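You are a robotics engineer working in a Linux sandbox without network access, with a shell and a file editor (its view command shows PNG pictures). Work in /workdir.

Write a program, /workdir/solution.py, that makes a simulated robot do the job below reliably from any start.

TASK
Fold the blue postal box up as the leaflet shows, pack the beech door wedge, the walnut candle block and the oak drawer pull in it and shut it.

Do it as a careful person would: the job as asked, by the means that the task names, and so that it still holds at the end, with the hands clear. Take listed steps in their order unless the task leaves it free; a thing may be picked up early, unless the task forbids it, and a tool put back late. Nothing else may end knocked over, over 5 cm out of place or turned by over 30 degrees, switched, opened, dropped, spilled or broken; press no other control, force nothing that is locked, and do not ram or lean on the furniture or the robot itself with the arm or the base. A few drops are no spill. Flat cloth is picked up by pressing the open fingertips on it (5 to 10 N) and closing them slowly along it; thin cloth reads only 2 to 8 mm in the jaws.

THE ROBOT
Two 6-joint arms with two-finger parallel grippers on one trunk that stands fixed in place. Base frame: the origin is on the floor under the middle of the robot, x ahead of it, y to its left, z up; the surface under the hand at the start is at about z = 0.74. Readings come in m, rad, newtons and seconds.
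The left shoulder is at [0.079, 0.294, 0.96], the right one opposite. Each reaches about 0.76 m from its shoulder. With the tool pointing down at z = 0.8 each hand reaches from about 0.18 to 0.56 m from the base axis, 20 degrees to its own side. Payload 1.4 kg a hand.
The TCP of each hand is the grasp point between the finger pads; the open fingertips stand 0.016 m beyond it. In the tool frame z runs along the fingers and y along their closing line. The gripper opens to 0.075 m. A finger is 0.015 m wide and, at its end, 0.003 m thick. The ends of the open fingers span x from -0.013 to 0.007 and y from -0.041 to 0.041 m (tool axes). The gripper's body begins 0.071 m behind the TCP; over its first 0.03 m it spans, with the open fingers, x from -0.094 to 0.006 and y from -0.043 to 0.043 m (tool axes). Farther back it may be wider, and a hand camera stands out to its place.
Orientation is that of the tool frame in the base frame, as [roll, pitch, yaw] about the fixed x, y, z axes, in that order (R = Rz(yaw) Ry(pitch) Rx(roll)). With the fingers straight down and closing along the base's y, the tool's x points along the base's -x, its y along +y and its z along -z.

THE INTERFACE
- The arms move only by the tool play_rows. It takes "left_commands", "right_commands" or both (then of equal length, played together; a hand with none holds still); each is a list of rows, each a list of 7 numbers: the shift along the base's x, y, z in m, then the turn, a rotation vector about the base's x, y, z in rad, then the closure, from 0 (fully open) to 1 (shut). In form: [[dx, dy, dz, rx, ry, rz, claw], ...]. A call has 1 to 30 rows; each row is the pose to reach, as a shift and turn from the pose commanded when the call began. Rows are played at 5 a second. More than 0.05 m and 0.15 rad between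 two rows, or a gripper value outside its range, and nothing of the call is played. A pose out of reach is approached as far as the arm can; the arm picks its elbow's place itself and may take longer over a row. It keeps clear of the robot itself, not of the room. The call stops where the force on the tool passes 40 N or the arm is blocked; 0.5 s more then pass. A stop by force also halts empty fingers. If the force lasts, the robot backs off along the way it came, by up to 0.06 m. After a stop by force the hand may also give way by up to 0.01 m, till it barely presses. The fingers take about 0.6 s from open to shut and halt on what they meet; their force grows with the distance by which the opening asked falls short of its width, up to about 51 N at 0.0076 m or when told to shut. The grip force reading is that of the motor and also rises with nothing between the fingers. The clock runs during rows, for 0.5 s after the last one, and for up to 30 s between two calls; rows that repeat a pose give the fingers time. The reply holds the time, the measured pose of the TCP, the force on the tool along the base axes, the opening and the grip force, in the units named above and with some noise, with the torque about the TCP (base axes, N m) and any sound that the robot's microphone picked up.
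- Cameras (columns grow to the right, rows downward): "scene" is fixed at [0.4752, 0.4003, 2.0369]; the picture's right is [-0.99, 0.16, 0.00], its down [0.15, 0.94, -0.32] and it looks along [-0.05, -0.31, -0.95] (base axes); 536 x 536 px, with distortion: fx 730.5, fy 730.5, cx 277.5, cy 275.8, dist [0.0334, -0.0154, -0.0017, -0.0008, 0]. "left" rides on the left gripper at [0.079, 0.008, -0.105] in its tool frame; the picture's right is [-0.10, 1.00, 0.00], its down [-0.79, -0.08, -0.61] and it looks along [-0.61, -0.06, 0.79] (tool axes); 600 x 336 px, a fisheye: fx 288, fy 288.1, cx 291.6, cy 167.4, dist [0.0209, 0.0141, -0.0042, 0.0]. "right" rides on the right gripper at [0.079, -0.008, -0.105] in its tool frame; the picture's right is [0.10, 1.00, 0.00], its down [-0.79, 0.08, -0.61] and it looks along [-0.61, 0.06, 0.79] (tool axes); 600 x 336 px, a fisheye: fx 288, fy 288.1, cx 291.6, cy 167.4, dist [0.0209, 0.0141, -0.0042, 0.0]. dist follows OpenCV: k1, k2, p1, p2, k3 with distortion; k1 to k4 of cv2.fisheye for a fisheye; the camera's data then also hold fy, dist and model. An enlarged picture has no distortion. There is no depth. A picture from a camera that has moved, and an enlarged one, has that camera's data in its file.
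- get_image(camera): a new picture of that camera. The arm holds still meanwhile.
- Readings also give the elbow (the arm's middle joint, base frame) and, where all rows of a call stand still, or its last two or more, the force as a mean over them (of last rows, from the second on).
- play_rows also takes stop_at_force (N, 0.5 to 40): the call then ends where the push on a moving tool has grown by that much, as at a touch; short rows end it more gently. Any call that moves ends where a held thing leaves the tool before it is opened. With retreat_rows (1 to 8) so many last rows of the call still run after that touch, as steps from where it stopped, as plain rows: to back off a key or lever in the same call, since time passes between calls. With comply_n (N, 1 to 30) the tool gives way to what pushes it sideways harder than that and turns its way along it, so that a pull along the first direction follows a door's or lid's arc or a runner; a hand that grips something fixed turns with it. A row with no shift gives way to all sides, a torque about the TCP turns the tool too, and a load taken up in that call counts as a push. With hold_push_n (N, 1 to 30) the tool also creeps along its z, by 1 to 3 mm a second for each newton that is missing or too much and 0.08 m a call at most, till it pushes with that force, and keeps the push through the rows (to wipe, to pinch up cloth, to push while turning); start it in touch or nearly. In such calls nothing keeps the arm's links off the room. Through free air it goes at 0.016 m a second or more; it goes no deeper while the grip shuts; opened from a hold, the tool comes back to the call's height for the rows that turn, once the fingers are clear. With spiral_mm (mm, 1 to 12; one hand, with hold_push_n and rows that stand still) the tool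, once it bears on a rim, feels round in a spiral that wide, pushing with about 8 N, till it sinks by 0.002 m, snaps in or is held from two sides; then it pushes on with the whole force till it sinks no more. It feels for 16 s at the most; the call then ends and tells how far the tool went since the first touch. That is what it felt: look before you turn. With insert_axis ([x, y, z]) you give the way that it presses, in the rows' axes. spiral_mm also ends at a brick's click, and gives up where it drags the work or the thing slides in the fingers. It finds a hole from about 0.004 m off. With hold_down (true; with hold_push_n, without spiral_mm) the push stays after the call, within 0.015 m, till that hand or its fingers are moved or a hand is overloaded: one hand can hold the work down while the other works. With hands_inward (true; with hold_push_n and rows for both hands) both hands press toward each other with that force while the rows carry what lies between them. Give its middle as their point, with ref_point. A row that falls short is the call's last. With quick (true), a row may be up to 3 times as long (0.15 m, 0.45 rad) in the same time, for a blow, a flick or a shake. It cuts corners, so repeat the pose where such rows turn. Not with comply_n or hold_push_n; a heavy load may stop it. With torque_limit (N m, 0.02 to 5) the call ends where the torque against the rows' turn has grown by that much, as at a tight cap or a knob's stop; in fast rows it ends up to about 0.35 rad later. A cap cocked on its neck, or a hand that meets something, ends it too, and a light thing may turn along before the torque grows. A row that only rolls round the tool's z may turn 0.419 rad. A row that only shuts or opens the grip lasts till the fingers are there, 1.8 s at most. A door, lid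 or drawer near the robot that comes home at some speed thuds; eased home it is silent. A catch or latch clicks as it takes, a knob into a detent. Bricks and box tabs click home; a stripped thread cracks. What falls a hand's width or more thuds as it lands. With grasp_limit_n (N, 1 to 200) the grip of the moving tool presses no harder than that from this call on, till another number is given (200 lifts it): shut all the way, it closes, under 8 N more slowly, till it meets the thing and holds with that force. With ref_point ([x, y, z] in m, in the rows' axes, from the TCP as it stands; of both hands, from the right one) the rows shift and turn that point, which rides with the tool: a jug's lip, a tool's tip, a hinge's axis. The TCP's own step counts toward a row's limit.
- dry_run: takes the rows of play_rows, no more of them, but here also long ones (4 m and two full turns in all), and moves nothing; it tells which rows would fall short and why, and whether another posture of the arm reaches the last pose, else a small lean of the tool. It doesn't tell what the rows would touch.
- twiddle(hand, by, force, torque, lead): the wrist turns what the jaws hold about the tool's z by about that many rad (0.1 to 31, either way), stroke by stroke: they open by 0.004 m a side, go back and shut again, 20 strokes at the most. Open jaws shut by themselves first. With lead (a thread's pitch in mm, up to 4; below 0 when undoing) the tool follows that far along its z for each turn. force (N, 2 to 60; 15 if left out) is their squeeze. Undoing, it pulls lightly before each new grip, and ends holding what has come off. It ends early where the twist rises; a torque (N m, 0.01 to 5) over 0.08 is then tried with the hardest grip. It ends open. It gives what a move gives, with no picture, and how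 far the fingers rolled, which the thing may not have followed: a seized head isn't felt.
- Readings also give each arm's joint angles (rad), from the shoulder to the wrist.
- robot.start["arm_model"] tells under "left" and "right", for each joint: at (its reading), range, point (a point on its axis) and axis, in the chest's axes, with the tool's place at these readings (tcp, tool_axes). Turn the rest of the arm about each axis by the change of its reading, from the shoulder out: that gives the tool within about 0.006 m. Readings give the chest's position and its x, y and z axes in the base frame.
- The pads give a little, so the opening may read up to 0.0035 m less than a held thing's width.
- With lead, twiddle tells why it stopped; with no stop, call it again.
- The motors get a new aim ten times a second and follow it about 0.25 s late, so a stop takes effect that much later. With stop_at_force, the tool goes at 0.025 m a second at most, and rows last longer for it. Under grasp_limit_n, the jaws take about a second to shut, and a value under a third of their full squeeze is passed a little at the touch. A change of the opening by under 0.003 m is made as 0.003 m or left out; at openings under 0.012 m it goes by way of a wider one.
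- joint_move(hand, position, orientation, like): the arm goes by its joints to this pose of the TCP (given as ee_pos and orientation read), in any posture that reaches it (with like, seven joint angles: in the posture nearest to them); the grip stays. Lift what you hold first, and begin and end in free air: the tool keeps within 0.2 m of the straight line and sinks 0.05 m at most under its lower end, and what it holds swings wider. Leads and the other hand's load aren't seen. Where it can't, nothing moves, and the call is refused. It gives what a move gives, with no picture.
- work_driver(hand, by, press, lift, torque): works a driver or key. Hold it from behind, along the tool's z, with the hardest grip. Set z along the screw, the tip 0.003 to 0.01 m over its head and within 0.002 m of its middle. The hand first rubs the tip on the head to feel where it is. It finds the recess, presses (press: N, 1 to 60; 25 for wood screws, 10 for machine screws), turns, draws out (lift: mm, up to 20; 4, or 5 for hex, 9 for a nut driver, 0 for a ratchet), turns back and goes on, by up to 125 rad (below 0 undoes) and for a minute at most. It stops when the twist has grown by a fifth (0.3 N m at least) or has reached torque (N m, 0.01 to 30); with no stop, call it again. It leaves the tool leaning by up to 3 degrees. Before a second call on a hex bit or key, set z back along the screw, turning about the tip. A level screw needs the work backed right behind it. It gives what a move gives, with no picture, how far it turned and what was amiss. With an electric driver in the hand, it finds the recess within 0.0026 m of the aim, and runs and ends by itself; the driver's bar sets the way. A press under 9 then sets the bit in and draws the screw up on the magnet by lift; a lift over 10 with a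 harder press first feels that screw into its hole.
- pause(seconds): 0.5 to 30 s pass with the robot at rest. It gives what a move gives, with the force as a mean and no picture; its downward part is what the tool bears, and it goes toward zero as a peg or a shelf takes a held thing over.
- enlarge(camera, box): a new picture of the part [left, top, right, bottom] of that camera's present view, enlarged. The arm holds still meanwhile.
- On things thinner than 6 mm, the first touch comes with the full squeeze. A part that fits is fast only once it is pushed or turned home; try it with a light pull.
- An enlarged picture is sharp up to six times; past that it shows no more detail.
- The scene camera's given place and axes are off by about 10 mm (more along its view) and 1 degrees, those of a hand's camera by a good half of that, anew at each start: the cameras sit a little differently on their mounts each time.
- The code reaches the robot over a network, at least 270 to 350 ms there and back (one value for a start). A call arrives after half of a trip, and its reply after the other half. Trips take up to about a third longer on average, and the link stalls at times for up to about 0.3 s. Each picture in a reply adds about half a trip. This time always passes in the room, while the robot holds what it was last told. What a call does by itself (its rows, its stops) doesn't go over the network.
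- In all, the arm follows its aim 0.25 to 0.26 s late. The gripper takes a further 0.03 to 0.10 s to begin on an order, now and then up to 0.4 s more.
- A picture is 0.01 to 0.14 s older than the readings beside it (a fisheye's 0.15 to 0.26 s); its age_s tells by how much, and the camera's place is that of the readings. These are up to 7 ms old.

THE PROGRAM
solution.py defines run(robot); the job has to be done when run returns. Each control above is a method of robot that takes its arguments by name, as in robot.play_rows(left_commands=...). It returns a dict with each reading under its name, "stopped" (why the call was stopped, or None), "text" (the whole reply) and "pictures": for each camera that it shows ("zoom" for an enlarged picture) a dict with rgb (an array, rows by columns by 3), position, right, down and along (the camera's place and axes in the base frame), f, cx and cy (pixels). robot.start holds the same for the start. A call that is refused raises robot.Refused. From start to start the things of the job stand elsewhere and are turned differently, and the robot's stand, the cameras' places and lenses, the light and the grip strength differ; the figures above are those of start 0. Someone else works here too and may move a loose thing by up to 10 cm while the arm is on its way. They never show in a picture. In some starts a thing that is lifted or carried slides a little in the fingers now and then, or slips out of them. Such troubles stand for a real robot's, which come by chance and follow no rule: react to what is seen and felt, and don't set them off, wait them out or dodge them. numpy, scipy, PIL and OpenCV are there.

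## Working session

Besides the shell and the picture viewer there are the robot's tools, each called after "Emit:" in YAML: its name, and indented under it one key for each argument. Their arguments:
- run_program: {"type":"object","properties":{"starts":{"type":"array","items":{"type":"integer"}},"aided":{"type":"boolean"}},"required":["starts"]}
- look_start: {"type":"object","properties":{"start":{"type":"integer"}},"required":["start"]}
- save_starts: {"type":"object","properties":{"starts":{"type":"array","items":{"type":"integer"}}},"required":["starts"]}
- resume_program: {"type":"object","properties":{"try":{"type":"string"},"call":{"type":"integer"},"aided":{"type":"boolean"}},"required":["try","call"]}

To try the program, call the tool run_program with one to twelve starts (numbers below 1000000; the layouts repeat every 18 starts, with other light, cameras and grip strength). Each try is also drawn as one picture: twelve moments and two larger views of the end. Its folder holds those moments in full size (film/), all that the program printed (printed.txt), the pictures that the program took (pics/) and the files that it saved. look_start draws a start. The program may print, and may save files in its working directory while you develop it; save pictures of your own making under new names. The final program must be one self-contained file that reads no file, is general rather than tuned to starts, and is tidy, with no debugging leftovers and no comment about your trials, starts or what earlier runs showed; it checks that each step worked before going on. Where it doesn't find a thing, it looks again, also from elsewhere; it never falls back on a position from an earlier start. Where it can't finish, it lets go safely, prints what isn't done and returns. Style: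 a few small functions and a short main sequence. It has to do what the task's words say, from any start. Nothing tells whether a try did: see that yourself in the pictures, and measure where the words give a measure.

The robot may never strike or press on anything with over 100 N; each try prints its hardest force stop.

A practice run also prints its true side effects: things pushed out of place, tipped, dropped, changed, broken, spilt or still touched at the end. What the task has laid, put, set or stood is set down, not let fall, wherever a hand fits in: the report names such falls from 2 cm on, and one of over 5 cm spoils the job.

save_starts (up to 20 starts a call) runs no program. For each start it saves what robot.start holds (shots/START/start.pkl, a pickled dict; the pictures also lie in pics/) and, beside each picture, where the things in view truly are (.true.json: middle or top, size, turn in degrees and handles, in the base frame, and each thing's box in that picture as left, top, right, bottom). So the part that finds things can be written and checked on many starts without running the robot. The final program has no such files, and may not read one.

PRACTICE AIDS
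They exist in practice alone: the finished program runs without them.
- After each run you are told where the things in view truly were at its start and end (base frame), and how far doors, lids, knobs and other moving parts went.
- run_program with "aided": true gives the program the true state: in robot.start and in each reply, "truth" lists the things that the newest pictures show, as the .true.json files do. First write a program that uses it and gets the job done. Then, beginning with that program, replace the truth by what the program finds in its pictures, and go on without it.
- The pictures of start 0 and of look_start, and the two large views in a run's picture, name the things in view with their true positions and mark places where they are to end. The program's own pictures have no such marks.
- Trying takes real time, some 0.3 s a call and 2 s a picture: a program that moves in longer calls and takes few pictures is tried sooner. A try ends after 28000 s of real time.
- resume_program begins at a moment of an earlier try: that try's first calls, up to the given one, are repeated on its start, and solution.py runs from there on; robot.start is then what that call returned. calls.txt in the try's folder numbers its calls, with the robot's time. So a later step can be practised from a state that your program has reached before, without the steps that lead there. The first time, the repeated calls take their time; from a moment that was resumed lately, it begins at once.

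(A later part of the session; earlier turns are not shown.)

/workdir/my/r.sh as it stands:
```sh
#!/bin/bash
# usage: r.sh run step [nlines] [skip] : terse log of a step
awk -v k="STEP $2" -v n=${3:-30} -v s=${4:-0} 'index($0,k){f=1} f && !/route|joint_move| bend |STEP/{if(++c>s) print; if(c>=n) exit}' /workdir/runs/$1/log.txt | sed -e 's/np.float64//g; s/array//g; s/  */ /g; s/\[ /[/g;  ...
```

Emit:
run_program:
  starts: [20,21,22,26,28,30,37,41]
  aided: true

```text
start 20: the program ran to its end; ended at 589 s after 252 calls; force stops 0; side effects: post box back is still touched; picture: runs/077_start20/film.png
truly, at the start (base frame, m): blue postal box middle [0.459, -0.03, 0.741], turned 140.0 degrees; beech door wedge middle [0.726, -0.023, 0.754], turned -10.0 degrees; blue postal box inside top [0.458, -0.031, 0.743], turned 140.0 degrees; walnut candle block middle [0.742, 0.121, 0.754], turned -53.0 degrees; oak drawer pull middle [0.644, 0.191, 0.754], turned -111.0 degrees; blue postal box right back ear middle [0.304, -0.038, 0.741], turned to 0.0 degrees (shut 90.0, open 0.0); blue postal box right lid wing middle [0.244, -0.126, 0.741], turned to 0.0 degrees (shut 90.0, open 0.0); blue postal box back wall middle [0.389, -0.111, 0.741], turned to -0.0 degrees (shut 90.0, open 0.0); blue postal box lid middle [0.323, -0.189, 0.741], turned to 0.0 degrees (shut 90.0, open 0.0); blue postal box right front ear middle [0.443, 0.125, 0.741], turned to -0.0 degrees (shut 90.0, open 0.0); blue postal box right side middle [0.373, 0.043, 0.741], turned to 0.0 degrees (shut 90.0, open 0.0); blue postal box lid flap middle [0.26, -0.263, 0.741], turned to 0.0 degrees (shut 90.0, open 0.0); blue postal box left lid wing middle [0.398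, -0.257, 0.741], turned to 0.0 degrees (shut 90.0, open 0.0); blue postal box left back ear middle [0.475, -0.183, 0.741], turned to 0.0 degrees (shut 90.0, open 0.0); blue postal box front wall middle [0.528, 0.052, 0.741], turned to -0.0 degrees (shut 90.0, open 0.0); blue postal box wall top middle [0.547, 0.074, 0.741], turned to -0.0 degrees (shut 90.0, open 0.0)
truly, at the end (base frame, m): blue postal box middle [0.392, -0.032, 0.741], turned -173.0 degrees; beech door wedge middle [0.726, -0.023, 0.754], turned -10.0 degrees; blue postal box inside top [0.392, -0.034, 0.743], turned -173.0 degrees; walnut candle block middle [0.742, 0.121, 0.754], turned -53.0 degrees; oak drawer pull middle [0.644, 0.191, 0.754], turned -111.0 degrees; blue postal box back wall middle [0.405, -0.139, 0.741], turned to 0.0 degrees (shut 90.0, open 0.0); blue postal box inner wall middle [0.38, 0.074, 0.813], turned to 1.3 degrees (shut 90.0, open 0.0); blue postal box right back ear middle [0.341, -0.118, 0.77], turned to 88.6 degrees (shut 90.0, open 0.0); blue postal box wall top middle [0.379, 0.079, 0.785], turned to 47.3 degrees (shut 90.0, open 0.0); blue postal box left back ear middle [0.464, -0.106, 0.772], turned to 83.2 degrees (shut 90.0, open 0.0); blue postal box front wall middle [0.381, 0.064, 0.762], turned to 51.9 degrees (shut 90.0, open 0.0); blue postal box left front ear middle [0.445, 0.058, 0.772], turned to 79.6 degrees (shut 90.0, open 0.0); blue postal box lid middle [0.417, -0.24, 0.742], turned to 0.0 degrees (shut 90.0, open 0.0); blue postal box right front ear middle [0.322, 0.042, 0.771], turned to 81.7 degrees (shut 90.0, open 0.0); blue postal box right lid wing middle [0.316, -0.255, 0.742], turned to 0.2 degrees (shut 90.0, open 0.0); blue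 postal box right side middle [0.303, -0.043, 0.767], turned to 82.7 degrees (shut 90.0, open 0.0)
truly, parts that move: blue postal box right back ear turns from 90 (shut) to 0 (open) degrees: 0 at the start, -9.3 to 157.1 on the way, 88.6 at the end; blue postal box right lid wing turns from 90 (shut) to 0 (open) degrees: 0 at the start, 0 to 0.2 on the way, 0.2 at the end; blue postal box back wall turns from 90 (shut) to 0 (open) degrees: -0 at the start, -0.7 to 2.8 on the way, 0 at the end; blue postal box lid turns from 90 (shut) to 0 (open) degrees: 0 at the start, -0.3 to 0.4 on the way, 0 at the end; blue postal box right front ear turns from 90 (shut) to 0 (open) degrees: -0 at the start, -9.4 to 125.6 on the way, 81.7 at the end; blue postal box right side turns from 90 (shut) to 0 (open) degrees: 0 at the start, 0 to 139.1 on the way, 82.7 at the end; blue postal box lid flap turns from 90 (shut) to 0 (open) degrees: 0 at the start, 0 to 0.1 on the way, 0.1 at the end; blue postal box left lid wing turns from 90 (shut) to 0 (open) degrees: 0 at the start, 0 to 0.2 on the way, 0.2 at the end
e 1916, in roll_front
    doubt_front(bench, down or roller.lean > 0)
    ~~~~~~~~~~~^^^^^^^^^^^^^^^^^^^^^^^^^^^^^^^^
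  File "solution.py", line 1837, in doubt_front
    bench.guesses = [ROLLED] * rolled + [{"front": f, "rim": r, "inner": i} for f in rad(np.arange(38, 59, 2)) for r, i in tops]
                    ~~~~~~~~~^~~~~~~~
TypeError: can't multiply sequence by non-int of type 'numpy.bool'

start 21: the program ran to its end; ended at 581 s after 245 calls; force stops 0; side effects: post box back is still touched; picture: runs/077_start21/film.png
truly, at the start (base frame, m): blue postal box middle [0.441, -0.014, 0.741], turned 124.0 degrees; beech door wedge middle [0.748, 0.218, 0.754], turned 150.0 degrees; blue postal box inside top [0.44, -0.015, 0.743], turned 124.0 degrees; walnut candle block middle [0.643, 0.159, 0.754], turned 165.0 degrees; oak drawer pull middle [0.536, 0.213, 0.754], turned -47.0 degrees; blue postal box lid middle [0.268, -0.131, 0.741], turned to 0.0 degrees (shut 90.0, open 0.0); blue postal box right lid wing middle [0.208, -0.048, 0.741], turned to 0.0 degrees (shut 90.0, open 0.0); blue postal box back wall middle [0.352, -0.074, 0.741], turned to -0.0 degrees (shut 90.0, open 0.0); blue postal box right back ear middle [0.29, 0.019, 0.741], turned to 0.0 degrees (shut 90.0, open 0.0); blue postal box lid flap middle [0.187, -0.185, 0.741], turned to 0.0 degrees (shut 90.0, open 0.0); blue postal box right side middle [0.378, 0.079, 0.741], turned to 0.0 degrees (shut 90.0, open 0.0); blue postal box right front ear middle [0.468, 0.139, 0.741], turned to -0.0 degrees (shut 90.0, open 0.0); blue postal box left lid wing middle [0.322, -0.217, 0.741], turned to 0.0 degrees (shut 90.0, open 0.0); blue postal box left back ear middle [0.415, -0.167, 0.741], turned to 0.0 degrees (shut 90.0, open 0.0); blue postal box left side middle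 [0.504, -0.107, 0.741], turned to 0.0 degrees (shut 90.0, open 0.0); blue postal box front wall middle [0.53, 0.046, 0.741], turned to -0.0 degrees (shut 90.0, open 0.0)
truly, at the end (base frame, m): blue postal box middle [0.399, -0.029, 0.741], turned -177.0 degrees; beech door wedge middle [0.748, 0.218, 0.754], turned 150.0 degrees; blue postal box inside top [0.399, -0.031, 0.743], turned -177.0 degrees; walnut candle block middle [0.643, 0.159, 0.754], turned 165.0 degrees; oak drawer pull middle [0.536, 0.213, 0.754], turned -47.0 degrees; blue postal box back wall middle [0.403, -0.136, 0.741], turned to -0.0 degrees (shut 90.0, open 0.0); blue postal box inner wall middle [0.394, 0.08, 0.813], turned to 7.9 degrees (shut 90.0, open 0.0); blue postal box wall top middle [0.394, 0.084, 0.785], turned to 38.4 degrees (shut 90.0, open 0.0); blue postal box right back ear middle [0.34, -0.11, 0.771], turned to 90.3 degrees (shut 90.0, open 0.0); blue postal box left back ear middle [0.464, -0.107, 0.771], turned to 85.2 degrees (shut 90.0, open 0.0); blue postal box front wall middle [0.394, 0.069, 0.762], turned to 51.9 degrees (shut 90.0, open 0.0); blue postal box lid middle [0.408, -0.238, 0.742], turned to 0.1 degrees (shut 90.0, open 0.0); blue postal box left front ear middle [0.457, 0.057, 0.771], turned to 80.6 degrees (shut 90.0, open 0.0); blue postal box right front ear middle [0.333, 0.051, 0.771], turned to 80.6 degrees (shut 90.0, open 0.0); blue postal box right lid wing middle [0.306, -0.246, 0.742], turned to 0.2 degrees (shut 90.0, open 0.0); blue postal box left lid wing middle [0.51, -0.237, 0.742], turned to 0.2 degrees (shut 90.0, open 0.0)
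truly, parts that move: blue postal box lid turns from 90 (shut) to 0 (open) degrees: 0 at the start, -0.2 to 0.3 on the way, 0.1 at the end; blue postal box right lid wing turns from 90 (shut) to 0 (open) degrees: 0 at the start, 0 to 0.2 on the way, 0.2 at the end; blue postal box back wall turns from 90 (shut) to 0 (open) degrees: -0 at the start, -0.8 to 3.8 on the way, -0 at the end; blue postal box right back ear turns from 90 (shut) to 0 (open) degrees: 0 at the start, -4.6 to 157.2 on the way, 90.3 at the end; blue postal box lid flap turns from 90 (shut) to 0 (open) degrees: 0 at the start, 0 to 0.2 on the way, 0.2 at the end; blue postal box right side turns from 90 (shut) to 0 (open) degrees: 0 at the start, 0 to 136.8 on the way, 86.2 at the end; blue postal box right front ear turns from 90 (shut) to 0 (open) degrees: -0 at the start, -4.6 to 125.2 on the way, 80.6 at the end; blue postal box left lid wing turns from 90 (shut) to 0 (open) degrees: 0 at the start, 0 to 0.2 on the way, 0.2 at the end
e 1916, in roll_front
    doubt_front(bench, down or roller.lean > 0)
    ~~~~~~~~~~~^^^^^^^^^^^^^^^^^^^^^^^^^^^^^^^^
  File "solution.py", line 1837, in doubt_front
    bench.guesses = [ROLLED] * rolled + [{"front": f, "rim": r, "inner": i} for f in rad(np.arange(38, 59, 2)) for r, i in tops]
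                    ~~~~~~~~~^~~~~~~~
TypeError: can't multiply sequence by non-int of type 'numpy.bool'

start 22: the program ran to its end; ended at 657 s after 279 calls; force stops 0; side effects: post box back is still touched; picture: runs/077_start22/film.png
truly, at the start (base frame, m): blue postal box middle [0.365, 0.216, 0.741], turned -168.0 degrees; beech door wedge middle [0.561, 0.518, 0.754], turned -9.0 degrees; blue postal box inside top [0.365, 0.215, 0.743], turned -168.0 degrees; walnut candle block middle [0.432, 0.48, 0.754], turned -143.0 degrees; oak drawer pull middle [0.32, 0.482, 0.754], turned -32.0 degrees; blue postal box right lid wing middle [0.311, -0.013, 0.741], turned to 0.0 degrees (shut 90.0, open 0.0); blue postal box right back ear middle [0.278, 0.088, 0.741], turned to 0.0 degrees (shut 90.0, open 0.0); blue postal box lid middle [0.41, 0.012, 0.741], turned to 0.0 degrees (shut 90.0, open 0.0); blue postal box back wall middle [0.388, 0.112, 0.741], turned to -0.0 degrees (shut 90.0, open 0.0); blue postal box right side middle [0.255, 0.193, 0.741], turned to -0.0 degrees (shut 90.0, open 0.0); blue postal box lid flap middle [0.43, -0.083, 0.741], turned to 0.0 degrees (shut 90.0, open 0.0); blue postal box inner wall middle [0.33, 0.377, 0.741], turned to -0.0 degrees (shut 90.0, open 0.0); blue postal box left lid wing middle [0.51, 0.031, 0.741], turned to 0.0 degrees (shut 90.0, open 0.0); blue postal box right front ear middle [0.233, 0.298, 0.741], turned to -0.0 degrees (shut 90.0, open 0.0); blue postal box left back ear middle [0.497, 0.136, 0.741], turned to 0.0 degrees (shut 90.0, open 0.0); blue postal box wall top middle [0.336, 0.349, 0.741], turned to -0.0 degrees (shut 90.0, open 0.0)
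truly, at the end (base frame, m): blue postal box middle [0.402, 0.018, 0.741], turned -177.0 degrees; beech door wedge middle [0.561, 0.518, 0.754], turned -9.0 degrees; blue postal box inside top [0.402, 0.017, 0.743], turned -177.0 degrees; walnut candle block middle [0.432, 0.48, 0.754], turned -143.0 degrees; oak drawer pull middle [0.32, 0.482, 0.754], turned -32.0 degrees; blue postal box back wall middle [0.407, -0.089, 0.741], turned to -0.0 degrees (shut 90.0, open 0.0); blue postal box inner wall middle [0.396, 0.123, 0.812], turned to 15.6 degrees (shut 90.0, open 0.0); blue postal box wall top middle [0.396, 0.132, 0.785], turned to 41.7 degrees (shut 90.0, open 0.0); blue postal box right back ear middle [0.343, -0.062, 0.771], turned to 91.8 degrees (shut 90.0, open 0.0); blue postal box left back ear middle [0.467, -0.056, 0.771], turned to 91.6 degrees (shut 90.0, open 0.0); blue postal box front wall middle [0.397, 0.116, 0.762], turned to 51.3 degrees (shut 90.0, open 0.0); blue postal box lid middle [0.412, -0.191, 0.742], turned to 0.2 degrees (shut 90.0, open 0.0); blue postal box left front ear middle [0.459, 0.104, 0.771], turned to 80.8 degrees (shut 90.0, open 0.0); blue postal box right front ear middle [0.336, 0.098, 0.771], turned to 80.5 degrees (shut 90.0, open 0.0); blue postal box right lid wing middle [0.31, -0.199, 0.742], turned to 0.1 degrees (shut 90.0, open 0.0); blue postal box left lid wing middle [0.513, -0.189, 0.742], turned to 0.2 degrees (shut 90.0, open 0.0)
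truly, parts that move: blue postal box right lid wing turns from 90 (shut) to 0 (open) degrees: 0 at the start, 0 to 0.1 on the way, 0.1 at the end; blue postal box right back ear turns from 90 (shut) to 0 (open) degrees: 0 at the start, -4.8 to 156.9 on the way, 91.8 at the end; blue postal box lid turns from 90 (shut) to 0 (open) degrees: 0 at the start, -0.5 to 0.2 on the way, 0.2 at the end; blue postal box back wall turns from 90 (shut) to 0 (open) degrees: -0 at the start, -0.6 to 4.2 on the way, -0 at the end; blue postal box right side turns from 90 (shut) to 0 (open) degrees: -0 at the start, -0 to 136.9 on the way, 91.6 at the end; blue postal box lid flap turns from 90 (shut) to 0 (open) degrees: 0 at the start, 0 to 0 on the way, -0 at the end; blue postal box inner wall turns from 90 (shut) to 0 (open) degrees: -0 at the start, -1.6 to 34.7 on the way, 15.6 at the end; blue postal box left lid wing turns from 90 (shut) to 0 (open) degrees: 0 at the start, 0 to 0.2 on the way, 0.2 at the end
e 1916, in roll_front
    doubt_front(bench, down or roller.lean > 0)
    ~~~~~~~~~~~^^^^^^^^^^^^^^^^^^^^^^^^^^^^^^^^
  File "solution.py", line 1837, in doubt_front
    bench.guesses = [ROLLED] * rolled + [{"front": f, "rim": r, "inner": i} for f in rad(np.arange(38, 59, 2)) for r, i in tops]
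                    ~~~~~~~~~^~~~~~~~
TypeError: can't multiply sequence by non-int of type 'numpy.bool'

start 26: the program ran to its end; ended at 688 s after 286 calls; force stops 0; side effects: post box back is still touched; picture: runs/077_start26/film.png
truly, at the start (base frame, m): blue postal box middle [0.375, -0.195, 0.741], turned 119.0 degrees; beech door wedge middle [0.622, -0.089, 0.754], turned -160.0 degrees; blue postal box inside top [0.374, -0.195, 0.743], turned 119.0 degrees; walnut candle block middle [0.384, 0.106, 0.754], turned -102.0 degrees; oak drawer pull middle [0.486, 0.163, 0.754], turned 137.0 degrees; blue postal box back wall middle [0.281, -0.246, 0.741], turned to -0.0 degrees (shut 90.0, open 0.0); blue postal box left back ear middle [0.336, -0.344, 0.741], turned to 0.0 degrees (shut 90.0, open 0.0); blue postal box left side middle [0.429, -0.293, 0.741], turned to 0.0 degrees (shut 90.0, open 0.0); blue postal box right back ear middle [0.227, -0.148, 0.741], turned to 0.0 degrees (shut 90.0, open 0.0); blue postal box right side middle [0.321, -0.096, 0.741], turned to 0.0 degrees (shut 90.0, open 0.0); blue postal box lid middle [0.192, -0.296, 0.741], turned to 0.0 degrees (shut 90.0, open 0.0); blue postal box front wall middle [0.469, -0.143, 0.741], turned to -0.0 degrees (shut 90.0, open 0.0); blue postal box left lid wing middle [0.238, -0.386, 0.741], turned to 0.0 degrees (shut 90.0, open 0.0); blue postal box right lid wing middle [0.14, -0.208, 0.741], turned to 0.0 degrees (shut 90.0, open 0.0); blue postal box wall top middle [0.494, -0.129, 0.741], turned to -0.0 degrees (shut 90.0, open 0.0); blue postal box left front ear middle [0.523, -0.241, 0.741], turned to -0.0 degrees (shut 90.0, open 0.0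)
truly, at the end (base frame, m): blue postal box middle [0.436, -0.089, 0.741], turned 149.0 degrees; beech door wedge middle [0.622, -0.089, 0.754], turned -160.0 degrees; blue postal box inside top [0.436, -0.091, 0.743], turned 149.0 degrees; walnut candle block middle [0.384, 0.106, 0.754], turned -102.0 degrees; oak drawer pull middle [0.486, 0.163, 0.754], turned 137.0 degrees; blue postal box back wall middle [0.38, -0.181, 0.741], turned to -0.0 degrees (shut 90.0, open 0.0); blue postal box inner wall middle [0.493, 0.003, 0.813], turned to 1.3 degrees (shut 90.0, open 0.0); blue postal box left back ear middle [0.447, -0.19, 0.77], turned to 84.8 degrees (shut 90.0, open 0.0); blue postal box wall top middle [0.495, 0.007, 0.785], turned to 46.0 degrees (shut 90.0, open 0.0); blue postal box front wall middle [0.487, -0.006, 0.762], turned to 52.1 degrees (shut 90.0, open 0.0); blue postal box right back ear middle [0.344, -0.124, 0.77], turned to 91.1 degrees (shut 90.0, open 0.0); blue postal box lid middle [0.327, -0.268, 0.742], turned to 0.3 degrees (shut 90.0, open 0.0); blue postal box right front ear middle [0.428, 0.012, 0.77], turned to 82.9 degrees (shut 90.0, open 0.0); blue postal box left front ear middle [0.531, -0.051, 0.77], turned to 82.3 degrees (shut 90.0, open 0.0); blue postal box left lid wing middle [0.412, -0.323, 0.742], turned to 0.2 degrees (shut 90.0, open 0.0); blue postal box left side middle [0.513, -0.136, 0.767], turned to 83.4 degrees (shut 90.0, open 0.0)
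truly, parts that move: blue postal box back wall turns from 90 (shut) to 0 (open) degrees: -0 at the start, -0.7 to 7.1 on the way, -0 at the end; blue postal box left back ear turns from 90 (shut) to 0 (open) degrees: 0 at the start, -11.4 to 142.3 on the way, 84.8 at the end; blue postal box left side turns from 90 (shut) to 0 (open) degrees: 0 at the start, 0 to 140.1 on the way, 83.4 at the end; blue postal box right back ear turns from 90 (shut) to 0 (open) degrees: 0 at the start, -14.4 to 155.3 on the way, 91.1 at the end; blue postal box right side turns from 90 (shut) to 0 (open) degrees: 0 at the start, 0 to 141.5 on the way, 89.4 at the end; blue postal box lid turns from 90 (shut) to 0 (open) degrees: 0 at the start, -0.2 to 0.6 on the way, 0.3 at the end; blue postal box front wall turns from 90 (shut) to 0 (open) degrees: -0 at the start, -0 to 93.8 on the way, 52.1 at the end; blue postal box left lid wing turns from 90 (shut) to 0 (open) degrees: 0 at the start, 0 to 0.2 on the way, 0.2 at the end
e 1916, in roll_front
    doubt_front(bench, down or roller.lean > 0)
    ~~~~~~~~~~~^^^^^^^^^^^^^^^^^^^^^^^^^^^^^^^^
  File "solution.py", line 1837, in doubt_front
    bench.guesses = [ROLLED] * rolled + [{"front": f, "rim": r, "inner": i} for f in rad(np.arange(38, 59, 2)) for r, i in tops]
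                    ~~~~~~~~~^~~~~~~~
TypeError: can't multiply sequence by non-int of type 'numpy.bool'

start 28: the program ran to its end; ended at 978 s after 377 calls; force stops 0; side effects: post box is still touched; post box inner is still touched; picture: runs/077_start28/film.png
truly, at the start (base frame, m): blue postal box middle [0.39, -0.125, 0.741], turned 150.0 degrees; beech door wedge middle [0.502, 0.155, 0.754], turned 41.0 degrees; blue postal box inside top [0.389, -0.126, 0.743], turned 150.0 degrees; walnut candle block middle [0.701, 0.004, 0.754], turned 159.0 degrees; oak drawer pull middle [0.554, 0.083, 0.754], turned -35.0 degrees; blue postal box back wall middle [0.336, -0.218, 0.741], turned to -0.0 degrees (shut 90.0, open 0.0); blue postal box right side middle [0.293, -0.069, 0.741], turned to 0.0 degrees (shut 90.0, open 0.0); blue postal box right back ear middle [0.24, -0.161, 0.741], turned to 0.0 degrees (shut 90.0, open 0.0); blue postal box left side middle [0.487, -0.181, 0.741], turned to 0.0 degrees (shut 90.0, open 0.0); blue postal box left back ear middle [0.434, -0.273, 0.741], turned to 0.0 degrees (shut 90.0, open 0.0); blue postal box front wall middle [0.443, -0.032, 0.741], turned to -0.0 degrees (shut 90.0, open 0.0); blue postal box lid middle [0.286, -0.306, 0.741], turned to 0.0 degrees (shut 90.0, open 0.0); blue postal box wall top middle [0.458, -0.007, 0.741], turned to -0.0 degrees (shut 90.0, open 0.0); blue postal box right front ear middle [0.346, 0.024, 0.741], turned to -0.0 degrees (shut 90.0, open 0.0); blue postal box right lid wing middle [0.196, -0.258, 0.741], turned to 0.0 degrees (shut 90.0, open 0.0); blue postal box left front ear middle [0.541, -0.087, 0.741], turned to -0.0 degrees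 (shut 90.0, open 0.0)
truly, at the end (base frame, m): blue postal box middle [0.385, -0.09, 0.741], turned 153.0 degrees; beech door wedge middle [0.502, 0.155, 0.754], turned 41.0 degrees; blue postal box inside top [0.385, -0.091, 0.743], turned 153.0 degrees; walnut candle block middle [0.701, 0.004, 0.754], turned 159.0 degrees; oak drawer pull middle [0.554, 0.083, 0.754], turned -35.0 degrees; blue postal box inner wall middle [0.459, 0.055, 0.758], turned to 0.6 degrees (shut 90.0, open 0.0); blue postal box wall top middle [0.447, 0.031, 0.749], turned to 8.7 degrees (shut 90.0, open 0.0); blue postal box front wall middle [0.434, 0.006, 0.745], turned to 7.8 degrees (shut 90.0, open 0.0); blue postal box back wall middle [0.337, -0.186, 0.742], turned to 0.3 degrees (shut 90.0, open 0.0); blue postal box right back ear middle [0.294, -0.13, 0.772], turned to 91.4 degrees (shut 90.0, open 0.0); blue postal box left back ear middle [0.402, -0.198, 0.77], turned to 69.0 degrees (shut 90.0, open 0.0); blue postal box right front ear middle [0.368, 0.017, 0.772], turned to 72.0 degrees (shut 90.0, open 0.0); blue postal box right side middle [0.304, -0.048, 0.767], turned to 78.4 degrees (shut 90.0, open 0.0); blue postal box left side middle [0.466, -0.131, 0.767], turned to 82.1 degrees (shut 90.0, open 0.0); blue postal box left front ear middle [0.481, -0.04, 0.771], turned to 70.4 degrees (shut 90.0, open 0.0); blue postal box lid middle [0.291, -0.277, 0.742], turned to -0.3 degrees (shut 90.0, open 0.0)
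truly, parts that move: blue postal box back wall turns from 90 (shut) to 0 (open) degrees: -0 at the start, -0.7 to 0.4 on the way, 0.3 at the end; blue postal box right side turns from 90 (shut) to 0 (open) degrees: 0 at the start, 0 to 135.3 on the way, 78.4 at the end; blue postal box right back ear turns from 90 (shut) to 0 (open) degrees: 0 at the start, -1.9 to 156.3 on the way, 91.4 at the end; blue postal box left side turns from 90 (shut) to 0 (open) degrees: 0 at the start, 0 to 137.4 on the way, 82.1 at the end; blue postal box left back ear turns from 90 (shut) to 0 (open) degrees: 0 at the start, -5.9 to 143 on the way, 69 at the end; blue postal box front wall turns from 90 (shut) to 0 (open) degrees: -0 at the start, -1.5 to 25.8 on the way, 7.8 at the end; blue postal box lid turns from 90 (shut) to 0 (open) degrees: 0 at the start, -0.4 to 0.5 on the way, -0.3 at the end; blue postal box wall top turns from 90 (shut) to 0 (open) degrees: -0 at the start, -0.9 to 24.9 on the way, 8.7 at the end
 805, in play
    return self.send(plans, **options)
           ~~~~~~~~~^^^^^^^^^^^^^^^^^^
  File "solution.py", line 812, in send
    reply = self.robot.play_rows(**rows, **options)
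  File "solution.py", line 2444, in f
    if _DEV['t'] - _DEV.get('step_t', 0) > 520: raise RuntimeError('dev cap')
                                                ^^^^^^^^^^^^^^^^^^^^^^^^^^^^^
RuntimeError: dev cap

start 30: the program ran to its end; ended at 637 s after 290 calls; force stops 0; side effects: post box back is still touched; picture: runs/077_start30/film.png
truly, at the start (base frame, m): blue postal box middle [0.518, -0.247, 0.741], turned 163.0 degrees; beech door wedge middle [0.759, -0.153, 0.754], turned 9.0 degrees; blue postal box inside top [0.518, -0.249, 0.743], turned 163.0 degrees; walnut candle block middle [0.694, -0.04, 0.754], turned -117.0 degrees; oak drawer pull middle [0.542, 0.056, 0.754], turned -92.0 degrees; blue postal box right side middle [0.411, -0.214, 0.741], turned to 0.0 degrees (shut 90.0, open 0.0); blue postal box right back ear middle [0.379, -0.316, 0.741], turned to 0.0 degrees (shut 90.0, open 0.0); blue postal box right front ear middle [0.443, -0.111, 0.741], turned to -0.0 degrees (shut 90.0, open 0.0); blue postal box back wall middle [0.486, -0.35, 0.741], turned to -0.0 degrees (shut 90.0, open 0.0); blue postal box right lid wing middle [0.358, -0.42, 0.741], turned to 0.0 degrees (shut 90.0, open 0.0); blue postal box front wall middle [0.55, -0.145, 0.741], turned to -0.0 degrees (shut 90.0, open 0.0); blue postal box wall top middle [0.559, -0.117, 0.741], turned to -0.0 degrees (shut 90.0, open 0.0); blue postal box lid middle [0.456, -0.447, 0.741], turned to 0.0 degrees (shut 90.0, open 0.0); blue postal box inner wall middle [0.567, -0.09, 0.741], turned to -0.0 degrees (shut 90.0, open 0.0); blue postal box left side middle [0.625, -0.281, 0.741], turned to 0.0 degrees (shut 90.0, open 0.0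); blue postal box left back ear middle [0.593, -0.383, 0.741], turned to 0.0 degrees (shut 90.0, open 0.0)
truly, at the end (base frame, m): blue postal box middle [0.484, -0.091, 0.741], turned 176.0 degrees; beech door wedge middle [0.759, -0.153, 0.754], turned 9.0 degrees; blue postal box inside top [0.484, -0.093, 0.743], turned 176.0 degrees; walnut candle block middle [0.694, -0.04, 0.754], turned -117.0 degrees; oak drawer pull middle [0.621, 0.069, 0.754], turned -77.0 degrees; blue postal box back wall middle [0.476, -0.198, 0.741], turned to -0.0 degrees (shut 90.0, open 0.0); blue postal box inner wall middle [0.492, 0.019, 0.813], turned to 1.2 degrees (shut 90.0, open 0.0); blue postal box wall top middle [0.492, 0.022, 0.785], turned to 43.0 degrees (shut 90.0, open 0.0); blue postal box right back ear middle [0.415, -0.166, 0.772], turned to 86.8 degrees (shut 90.0, open 0.0); blue postal box left back ear middle [0.54, -0.172, 0.771], turned to 91.8 degrees (shut 90.0, open 0.0); blue postal box front wall middle [0.491, 0.006, 0.762], turned to 51.9 degrees (shut 90.0, open 0.0); blue postal box lid middle [0.469, -0.3, 0.742], turned to 0.1 degrees (shut 90.0, open 0.0); blue postal box right front ear middle [0.427, -0.003, 0.772], turned to 79.7 degrees (shut 90.0, open 0.0); blue postal box left front ear middle [0.551, -0.013, 0.771], turned to 81.2 degrees (shut 90.0, open 0.0); blue postal box right lid wing middle [0.367, -0.296, 0.742], turned to 0.2 degrees (shut 90.0, open 0.0); blue postal box left lid wing middle [0.57, -0.31, 0.742], turned to 0.1 degrees (shut 90.0, open 0.0)
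truly, parts that move: blue postal box right side turns from 90 (shut) to 0 (open) degrees: 0 at the start, 0 to 134.7 on the way, 86.1 at the end; blue postal box right back ear turns from 90 (shut) to 0 (open) degrees: 0 at the start, -0.9 to 158 on the way, 86.8 at the end; blue postal box right front ear turns from 90 (shut) to 0 (open) degrees: -0 at the start, -1 to 124.2 on the way, 79.7 at the end; blue postal box back wall turns from 90 (shut) to 0 (open) degrees: -0 at the start, -0.8 to 0.6 on the way, -0 at the end; blue postal box right lid wing turns from 90 (shut) to 0 (open) degrees: 0 at the start, 0 to 0.2 on the way, 0.2 at the end; blue postal box front wall turns from 90 (shut) to 0 (open) degrees: -0 at the start, -1.6 to 93.8 on the way, 51.9 at the end; blue postal box wall top turns from 90 (shut) to 0 (open) degrees: -0 at the start, -0.1 to 78 on the way, 43 at the end; blue postal box lid turns from 90 (shut) to 0 (open) degrees: 0 at the start, -0.3 to 0.2 on the way, 0.1 at the end
e 1916, in roll_front
    doubt_front(bench, down or roller.lean > 0)
    ~~~~~~~~~~~^^^^^^^^^^^^^^^^^^^^^^^^^^^^^^^^
  File "solution.py", line 1837, in doubt_front
    bench.guesses = [ROLLED] * rolled + [{"front": f, "rim": r, "inner": i} for f in rad(np.arange(38, 59, 2)) for r, i in tops]
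                    ~~~~~~~~~^~~~~~~~
TypeError: can't multiply sequence by non-int of type 'numpy.bool'

start 37: the program ran to its end; ended at 695 s after 285 calls; force stops 3, the hardest at 40 N; side effects: post box back is still touched; picture: runs/077_start37/film.png
truly, at the start (base frame, m): blue postal box middle [0.38, -0.143, 0.741], turned 101.0 degrees; beech door wedge middle [0.633, 0.01, 0.754], turned -156.0 degrees; blue postal box inside top [0.378, -0.144, 0.743], turned 101.0 degrees; walnut candle block middle [0.5, 0.126, 0.754], turned -155.0 degrees; oak drawer pull middle [0.536, 0.276, 0.754], turned -110.0 degrees; blue postal box back wall middle [0.274, -0.163, 0.741], turned to -0.0 degrees (shut 90.0, open 0.0); blue postal box left side middle [0.4, -0.254, 0.741], turned to 0.0 degrees (shut 90.0, open 0.0); blue postal box left back ear middle [0.295, -0.273, 0.741], turned to 0.0 degrees (shut 90.0, open 0.0); blue postal box right side middle [0.359, -0.033, 0.741], turned to 0.0 degrees (shut 90.0, open 0.0); blue postal box front wall middle [0.485, -0.124, 0.741], turned to -0.0 degrees (shut 90.0, open 0.0); blue postal box right back ear middle [0.255, -0.053, 0.741], turned to 0.0 degrees (shut 90.0, open 0.0); blue postal box wall top middle [0.514, -0.118, 0.741], turned to -0.0 degrees (shut 90.0, open 0.0); blue postal box left front ear middle [0.506, -0.234, 0.741], turned to -0.0 degrees (shut 90.0, open 0.0); blue postal box right front ear middle [0.465, -0.013, 0.741], turned to -0.0 degrees (shut 90.0, open 0.0); blue postal box lid middle [0.174, -0.181, 0.741], turned to 0.0 degrees (shut 90.0, open 0.0); blue postal box inner wall middle [0.542, -0.113, 0.741], turned to -0.0 degrees (shut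 90.0, open 0.0)
truly, at the end (base frame, m): blue postal box middle [0.367, -0.024, 0.741], turned -176.0 degrees; beech door wedge middle [0.633, 0.01, 0.754], turned -156.0 degrees; blue postal box inside top [0.367, -0.025, 0.743], turned -176.0 degrees; walnut candle block middle [0.501, 0.126, 0.754], turned -155.0 degrees; oak drawer pull middle [0.536, 0.276, 0.754], turned -110.0 degrees; blue postal box back wall middle [0.374, -0.131, 0.741], turned to -0.0 degrees (shut 90.0, open 0.0); blue postal box inner wall middle [0.361, 0.077, 0.811], turned to 1.3 degrees (shut 90.0, open 0.0); blue postal box right back ear middle [0.31, -0.107, 0.771], turned to 88.0 degrees (shut 90.0, open 0.0); blue postal box wall top middle [0.36, 0.088, 0.785], turned to 60.1 degrees (shut 90.0, open 0.0); blue postal box left back ear middle [0.437, -0.107, 0.771], turned to 71.6 degrees (shut 90.0, open 0.0); blue postal box front wall middle [0.361, 0.074, 0.762], turned to 51.7 degrees (shut 90.0, open 0.0); blue postal box lid middle [0.381, -0.233, 0.742], turned to 0.2 degrees (shut 90.0, open 0.0); blue postal box right front ear middle [0.301, 0.055, 0.771], turned to 81.0 degrees (shut 90.0, open 0.0); blue postal box left front ear middle [0.424, 0.063, 0.771], turned to 79.9 degrees (shut 90.0, open 0.0); blue postal box right lid wing middle [0.279, -0.242, 0.742], turned to 0.2 degrees (shut 90.0, open 0.0); blue postal box right side middle [0.277, -0.029, 0.767], turned to 81.8 degrees (shut 90.0, open 0.0)
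truly, parts that move: blue postal box back wall turns from 90 (shut) to 0 (open) degrees: -0 at the start, -0.4 to 0.3 on the way, -0 at the end; blue postal box left side turns from 90 (shut) to 0 (open) degrees: 0 at the start, 0 to 135.1 on the way, 91.6 at the end; blue postal box left back ear turns from 90 (shut) to 0 (open) degrees: 0 at the start, -2.6 to 142 on the way, 71.6 at the end; blue postal box right side turns from 90 (shut) to 0 (open) degrees: 0 at the start, 0 to 137.8 on the way, 81.8 at the end; blue postal box front wall turns from 90 (shut) to 0 (open) degrees: -0 at the start, -0.1 to 92.9 on the way, 51.7 at the end; blue postal box right back ear turns from 90 (shut) to 0 (open) degrees: 0 at the start, -6.6 to 157.4 on the way, 88 at the end; blue postal box wall top turns from 90 (shut) to 0 (open) degrees: -0 at the start, -0.3 to 114.1 on the way, 60.1 at the end; blue postal box left front ear turns from 90 (shut) to 0 (open) degrees: -0 at the start, -1.5 to 132 on the way, 79.9 at the end
e 1916, in roll_front
    doubt_front(bench, down or roller.lean > 0)
    ~~~~~~~~~~~^^^^^^^^^^^^^^^^^^^^^^^^^^^^^^^^
  File "solution.py", line 1837, in doubt_front
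    bench.guesses = [ROLLED] * rolled + [{"front": f, "rim": r, "inner": i} for f in rad(np.arange(38, 59, 2)) for r, i in tops]
                    ~~~~~~~~~^~~~~~~~
TypeError: can't multiply sequence by non-int of type 'numpy.bool'

start 41: the program ran to its end; ended at 638 s after 261 calls; force stops 0; side effects: post box back is still touched; picture: runs/077_start41/film.png
truly, at the start (base frame, m): blue postal box middle [0.333, 0.192, 0.741], turned 178.0 degrees; beech door wedge middle [0.523, 0.565, 0.754], turned 56.0 degrees; blue postal box inside top [0.333, 0.191, 0.743], turned 178.0 degrees; walnut candle block middle [0.455, 0.423, 0.754], turned -74.0 degrees; oak drawer pull middle [0.282, 0.48, 0.754], turned -125.0 degrees; blue postal box right lid wing middle [0.226, -0.017, 0.741], turned to 0.0 degrees (shut 90.0, open 0.0); blue postal box lid middle [0.327, -0.017, 0.741], turned to 0.0 degrees (shut 90.0, open 0.0); blue postal box right back ear middle [0.218, 0.089, 0.741], turned to 0.0 degrees (shut 90.0, open 0.0); blue postal box back wall middle [0.33, 0.085, 0.741], turned to -0.0 degrees (shut 90.0, open 0.0); blue postal box inner wall middle [0.338, 0.357, 0.741], turned to -0.0 degrees (shut 90.0, open 0.0); blue postal box wall top middle [0.337, 0.328, 0.741], turned to -0.0 degrees (shut 90.0, open 0.0); blue postal box lid flap middle [0.325, -0.114, 0.741], turned to 0.0 degrees (shut 90.0, open 0.0); blue postal box front wall middle [0.336, 0.3, 0.741], turned to -0.0 degrees (shut 90.0, open 0.0); blue postal box left lid wing middle [0.429, -0.023, 0.741], turned to 0.0 degrees (shut 90.0, open 0.0); blue postal box right front ear middle [0.225, 0.303, 0.741], turned to -0.0 degrees (shut 90.0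, open 0.0); blue postal box right side middle [0.221, 0.196, 0.741], turned to -0.0 degrees (shut 90.0, open 0.0)
truly, at the end (base frame, m): blue postal box middle [0.369, 0.034, 0.741], turned 179.0 degrees; beech door wedge middle [0.523, 0.565, 0.754], turned 56.0 degrees; blue postal box inside top [0.369, 0.032, 0.743], turned 179.0 degrees; walnut candle block middle [0.455, 0.423, 0.754], turned -74.0 degrees; oak drawer pull middle [0.282, 0.48, 0.754], turned -125.0 degrees; blue postal box back wall middle [0.367, -0.074, 0.741], turned to -0.0 degrees (shut 90.0, open 0.0); blue postal box inner wall middle [0.371, 0.139, 0.812], turned to 13.3 degrees (shut 90.0, open 0.0); blue postal box right back ear middle [0.306, -0.044, 0.77], turned to 89.0 degrees (shut 90.0, open 0.0); blue postal box wall top middle [0.371, 0.146, 0.785], turned to 42.6 degrees (shut 90.0, open 0.0); blue postal box left back ear middle [0.429, -0.049, 0.771], turned to 84.1 degrees (shut 90.0, open 0.0); blue postal box front wall middle [0.371, 0.131, 0.762], turned to 51.7 degrees (shut 90.0, open 0.0); blue postal box lid middle [0.365, -0.176, 0.742], turned to 0.3 degrees (shut 90.0, open 0.0); blue postal box right front ear middle [0.31, 0.117, 0.771], turned to 81.6 degrees (shut 90.0, open 0.0); blue postal box left front ear middle [0.432, 0.115, 0.771], turned to 80.9 degrees (shut 90.0, open 0.0); blue postal box right lid wing middle [0.263, -0.177, 0.742], turned to 0.1 degrees (shut 90.0, open 0.0); blue postal box left lid wing middle [0.466, -0.181, 0.742], turned to 0.2 degrees (shut 90.0, open 0.0)
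truly, parts that move: blue postal box right lid wing turns from 90 (shut) to 0 (open) degrees: 0 at the start, 0 to 0.1 on the way, 0.1 at the end; blue postal box lid turns from 90 (shut) to 0 (open) degrees: 0 at the start, -0.4 to 0.8 on the way, 0.3 at the end; blue postal box right back ear turns from 90 (shut) to 0 (open) degrees: 0 at the start, -9.3 to 157.1 on the way, 89 at the end; blue postal box back wall turns from 90 (shut) to 0 (open) degrees: -0 at the start, -0.6 to 2.7 on the way, -0 at the end; blue postal box inner wall turns from 90 (shut) to 0 (open) degrees: -0 at the start, -1.4 to 29.7 on the way, 13.3 at the end; blue postal box wall top turns from 90 (shut) to 0 (open) degrees: -0 at the start, -1.6 to 82.3 on the way, 42.6 at the end; blue postal box lid flap turns from 90 (shut) to 0 (open) degrees: 0 at the start, 0 to 0.2 on the way, 0.2 at the end; blue postal box front wall turns from 90 (shut) to 0 (open) degrees: -0 at the start, -1.3 to 93.4 on the way, 51.7 at the end
e 1916, in roll_front
    doubt_front(bench, down or roller.lean > 0)
    ~~~~~~~~~~~^^^^^^^^^^^^^^^^^^^^^^^^^^^^^^^^
  File "solution.py", line 1837, in doubt_front
    bench.guesses = [ROLLED] * rolled + [{"front": f, "rim": r, "inner": i} for f in rad(np.arange(38, 59, 2)) for r, i in tops]
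                    ~~~~~~~~~^~~~~~~~
TypeError: can't multiply sequence by non-int of type 'numpy.bool'
```

```bash
cd /workdir; for s in 20 22 37; do echo == $s; my/r.sh 077_start$s 4 44 0 150 | grep -v BEND | head -19; done
```

```text
== 20
[225] plan ['front'] 0.018 left p[-0. -134. 112.] cam -0 lean 0 to -180
[228] look 0.62 0.1s moved 2 err 1.3 0.5 -0.1 | 
[230] at [-5 -43 41] off [-5 3 2] F [7 -13 1] w75 front=87 rim=34 back=3 side+=73 fE+=92 side-=72 fE-=93 box=(392, -33, -173.0, 3)
[232] at [2 -94 117] off [2 2 0] F [1 0 -4] w75 front=46 back=0 fE+=72 fE-=72 box=(392, -32, -173)
[234] look 0.59 0.3s moved 2 err -0.4 -0.3 -0.0 | 
[235] at [0 -171 80] off [0 -1 -1] F [1 1 2] w49 
[236] at [-1 -144 86] off [-1 4 1] F [7 -4 0] w49 front=50 rim=38 fE+=74 fE-=73
[237] at [-2 -110 83] off [-2 4 0] F [7 -7 1] w49 front=62 rim=54 inner=4 fE+=79 fE-=78
[238] at [-3 -76 67] off [-3 6 -1] F [5 -7 6] w49 front=83 rim=67 inner=8 fE+=105 side-=73 fE-=107
[239] at [-2 -69 60] off [-2 6 6] F [3 -3 8] w49 front=90 rim=68 inner=10 side+=79 fE+=116 side-=78 fE-=119
[240] at [-3 -66 56] off [-3 10 11] F [-1 1 12] w49 front=94 side+=82 fE+=123 side-=81 fE-=126
[241] at [-3 -65 54] off [-3 14 16] F [-3 6 16] w49 inner=13 fE+=124 side-=82 fE-=127
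[242] at [-3 -65 53] off [-3 17 21] F [-2 4 17] w49 front=93 rim=69 inner=14 side+=83 side-=83
[243] at [-3 -65 51] off [-3 20 25] F [-1 5 19] w49 rim=70 side+=84 fE+=125 side-=84 fE-=128
[244] at [-3 -66 50] off [-3 22 29] F [-1 4 20] w49 rim=71 side+=85
[245] at [-3 -66 48] off [-3 25 33] F [-1 4 21] w49 front=92 rim=73 inner=15 side-=85
[246] at [-4 -66 49] off [-4 28 36] F [-1 6 14] w49 rim=74 side+=86 side-=86
[247] at [-4 -67 48] off [-4 29 34] F [-2 6 14] w49 rim=75 side+=87 fE+=126 side-=87
[248] at [-4 -68 45] off [-4 29 31] F [0 6 11] w49 front=90 rim=82 inner=13 side+=90 fE+=121 side-=91 fE-=126
== 22
[252] plan ['front'] 0.018 left p[0. -144. 112.] cam -0 lean 0 to -180
[255] look 0.56 0.1s moved 1 err -0.7 0.4 0.1 | 
[257] at [-9 -42 43] off [-9 4 3] F [5 -11 1] w75 front=85 rim=34 back=4 side+=72 fE+=90 side-=72 fE-=90 box=(402, 18, -177.0, 4)
[259] at [1 -95 115] off [1 1 -1] F [0 1 -4] w75 front=45 back=0 fE+=71 fE-=71 box=(401, 18, -177)
[261] look 0.49 0.3s moved 0 err -0.9 0.0 0.1 | 
[262] at [-1 -173 78] off [-1 0 0] F [1 1 3] w49 box=(402, 18, -177)
[263] at [-4 -148 84] off [-4 2 0] F [5 -4 1] w49 front=48 rim=37 fE+=72 fE-=72
[264] at [-2 -124 85] off [-2 2 0] F [6 -5 0] w49 front=58 rim=46 inner=3 fE+=77 fE-=77 box=(401, 18, -177)
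[265] at [-4 -83 72] off [-4 2 -1] F [6 -6 4] w49 front=81 rim=60 inner=6 fE+=96 side-=73 fE-=96
[266] at [-4 -75 63] off [-4 0 3] F [5 -4 7] w49 front=86 rim=65 inner=9 side+=76 fE+=108 side-=77 fE-=107
[267] at [-4 -69 57] off [-4 3 6] F [-1 0 10] w49 front=91 rim=68 inner=10 side+=81 fE+=116 side-=81 fE-=116
[268] at [-4 -68 53] off [-4 4 11] F [0 2 12] w49 front=93 rim=69 inner=12 side+=83 fE+=120 side-=83 fE-=119
[269] at [-4 -68 51] off [-4 6 16] F [-3 3 17] w49 rim=68 inner=14
[270] at [-4 -68 49] off [-4 8 19] F [-1 3 19] w49 rim=69 inner=15 side+=84 side-=84 fE-=120
[271] at [-4 -69 48] off [-4 9 23] F [-1 2 20] w49 front=92 inner=17
[272] at [-4 -68 46] off [-4 11 28] F [0 2 21] w49 inner=19 side+=85 side-=85
[273] at [-5 -69 45] off [-5 13 31] F [0 2 22] w49 inner=21 side+=86 side-=86
[274] at [-4 -65 39] off [-4 14 30] F [4 -5 20] w39 front=90 rim=79 inner=22 side+=92 fE+=115 side-=92 fE-=114
[275] at [-3 -67 37] off [-3 17 39] F [-2 2 25] w36 rim=75 inner=28 fE+=114
== 37
[258] plan ['front'] 0.019 left p[0. -137. 112.] cam -0 lean 0 to -180
[261] LOOK 0.65 0.1s moved 2 err 0.2 -0.9 0.1 front:+8 rim:-13 | 
[263] at [-4 -43 44] off [-4 3 5] F [7 -11 2] w75 front=90 rim=48 inner=0 side+=74 fE+=102 side-=69 fE-=105
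[265] at [1 -96 115] off [1 0 -1] F [1 0 -4] w74 front=47 fE+=73 fE-=69
[267] look 0.55 0.3s moved 1 err -0.8 0.4 0.1 front:-4 | 
[268] at [-1 -164 79] off [-1 0 -1] F [0 1 3] w50 
[269] at [-2 -138 83] off [-2 4 -1] F [7 -5 0] w50 rim=53
[270] at [-1 -95 78] off [-1 5 -3] F [6 -6 0] w50 front=67 rim=72 inner=2 side+=73 fE+=82 fE-=85
[271] at [1 -74 67] off [1 9 -2] F [6 -5 4] w50 front=85 inner=4 side+=77 fE+=108 side-=74 fE-=113
[272] at [-1 -67 59] off [-1 11 4] F [5 -4 8] w51 front=92 rim=74 inner=6 side+=82 fE+=121 side-=81 fE-=126
[273] at [-1 -66 56] off [-1 14 11] F [-1 3 11] w51 front=93 inner=8 side+=83 fE+=123 side-=82 fE-=129
[274] at [-1 -67 55] off [-1 16 16] F [-1 4 15] w51 inner=9 side+=84 side-=83
[275] at [-1 -66 54] off [-1 19 22] F [-1 4 17] w51 front=92 inner=10 side+=85 side-=84 fE-=130
[276] at [-1 -67 52] off [-1 21 26] F [-2 4 19] w51 rim=75 inner=12 side+=86 fE+=124 side-=85 fE-=131
[277] at [-1 -67 50] off [-1 24 30] F [-2 4 20] w51 rim=77 side+=87 side-=87
[278] at [-1 -67 47] off [-1 26 31] F [-3 3 21] w51 front=91 rim=84 inner=10 side+=91 fE+=108 side-=92 fE-=132
[279] at [-1 -69 46] off [-1 28 34] F [-1 4 21] w51 fE+=104
[280] at [0 -69 45] off [0 29 34] F [-1 4 22] w51 fE+=100 fE-=131
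[281] at [0 -69 45] off [0 29 34] F [1 4 22] w51 fE+=97
```

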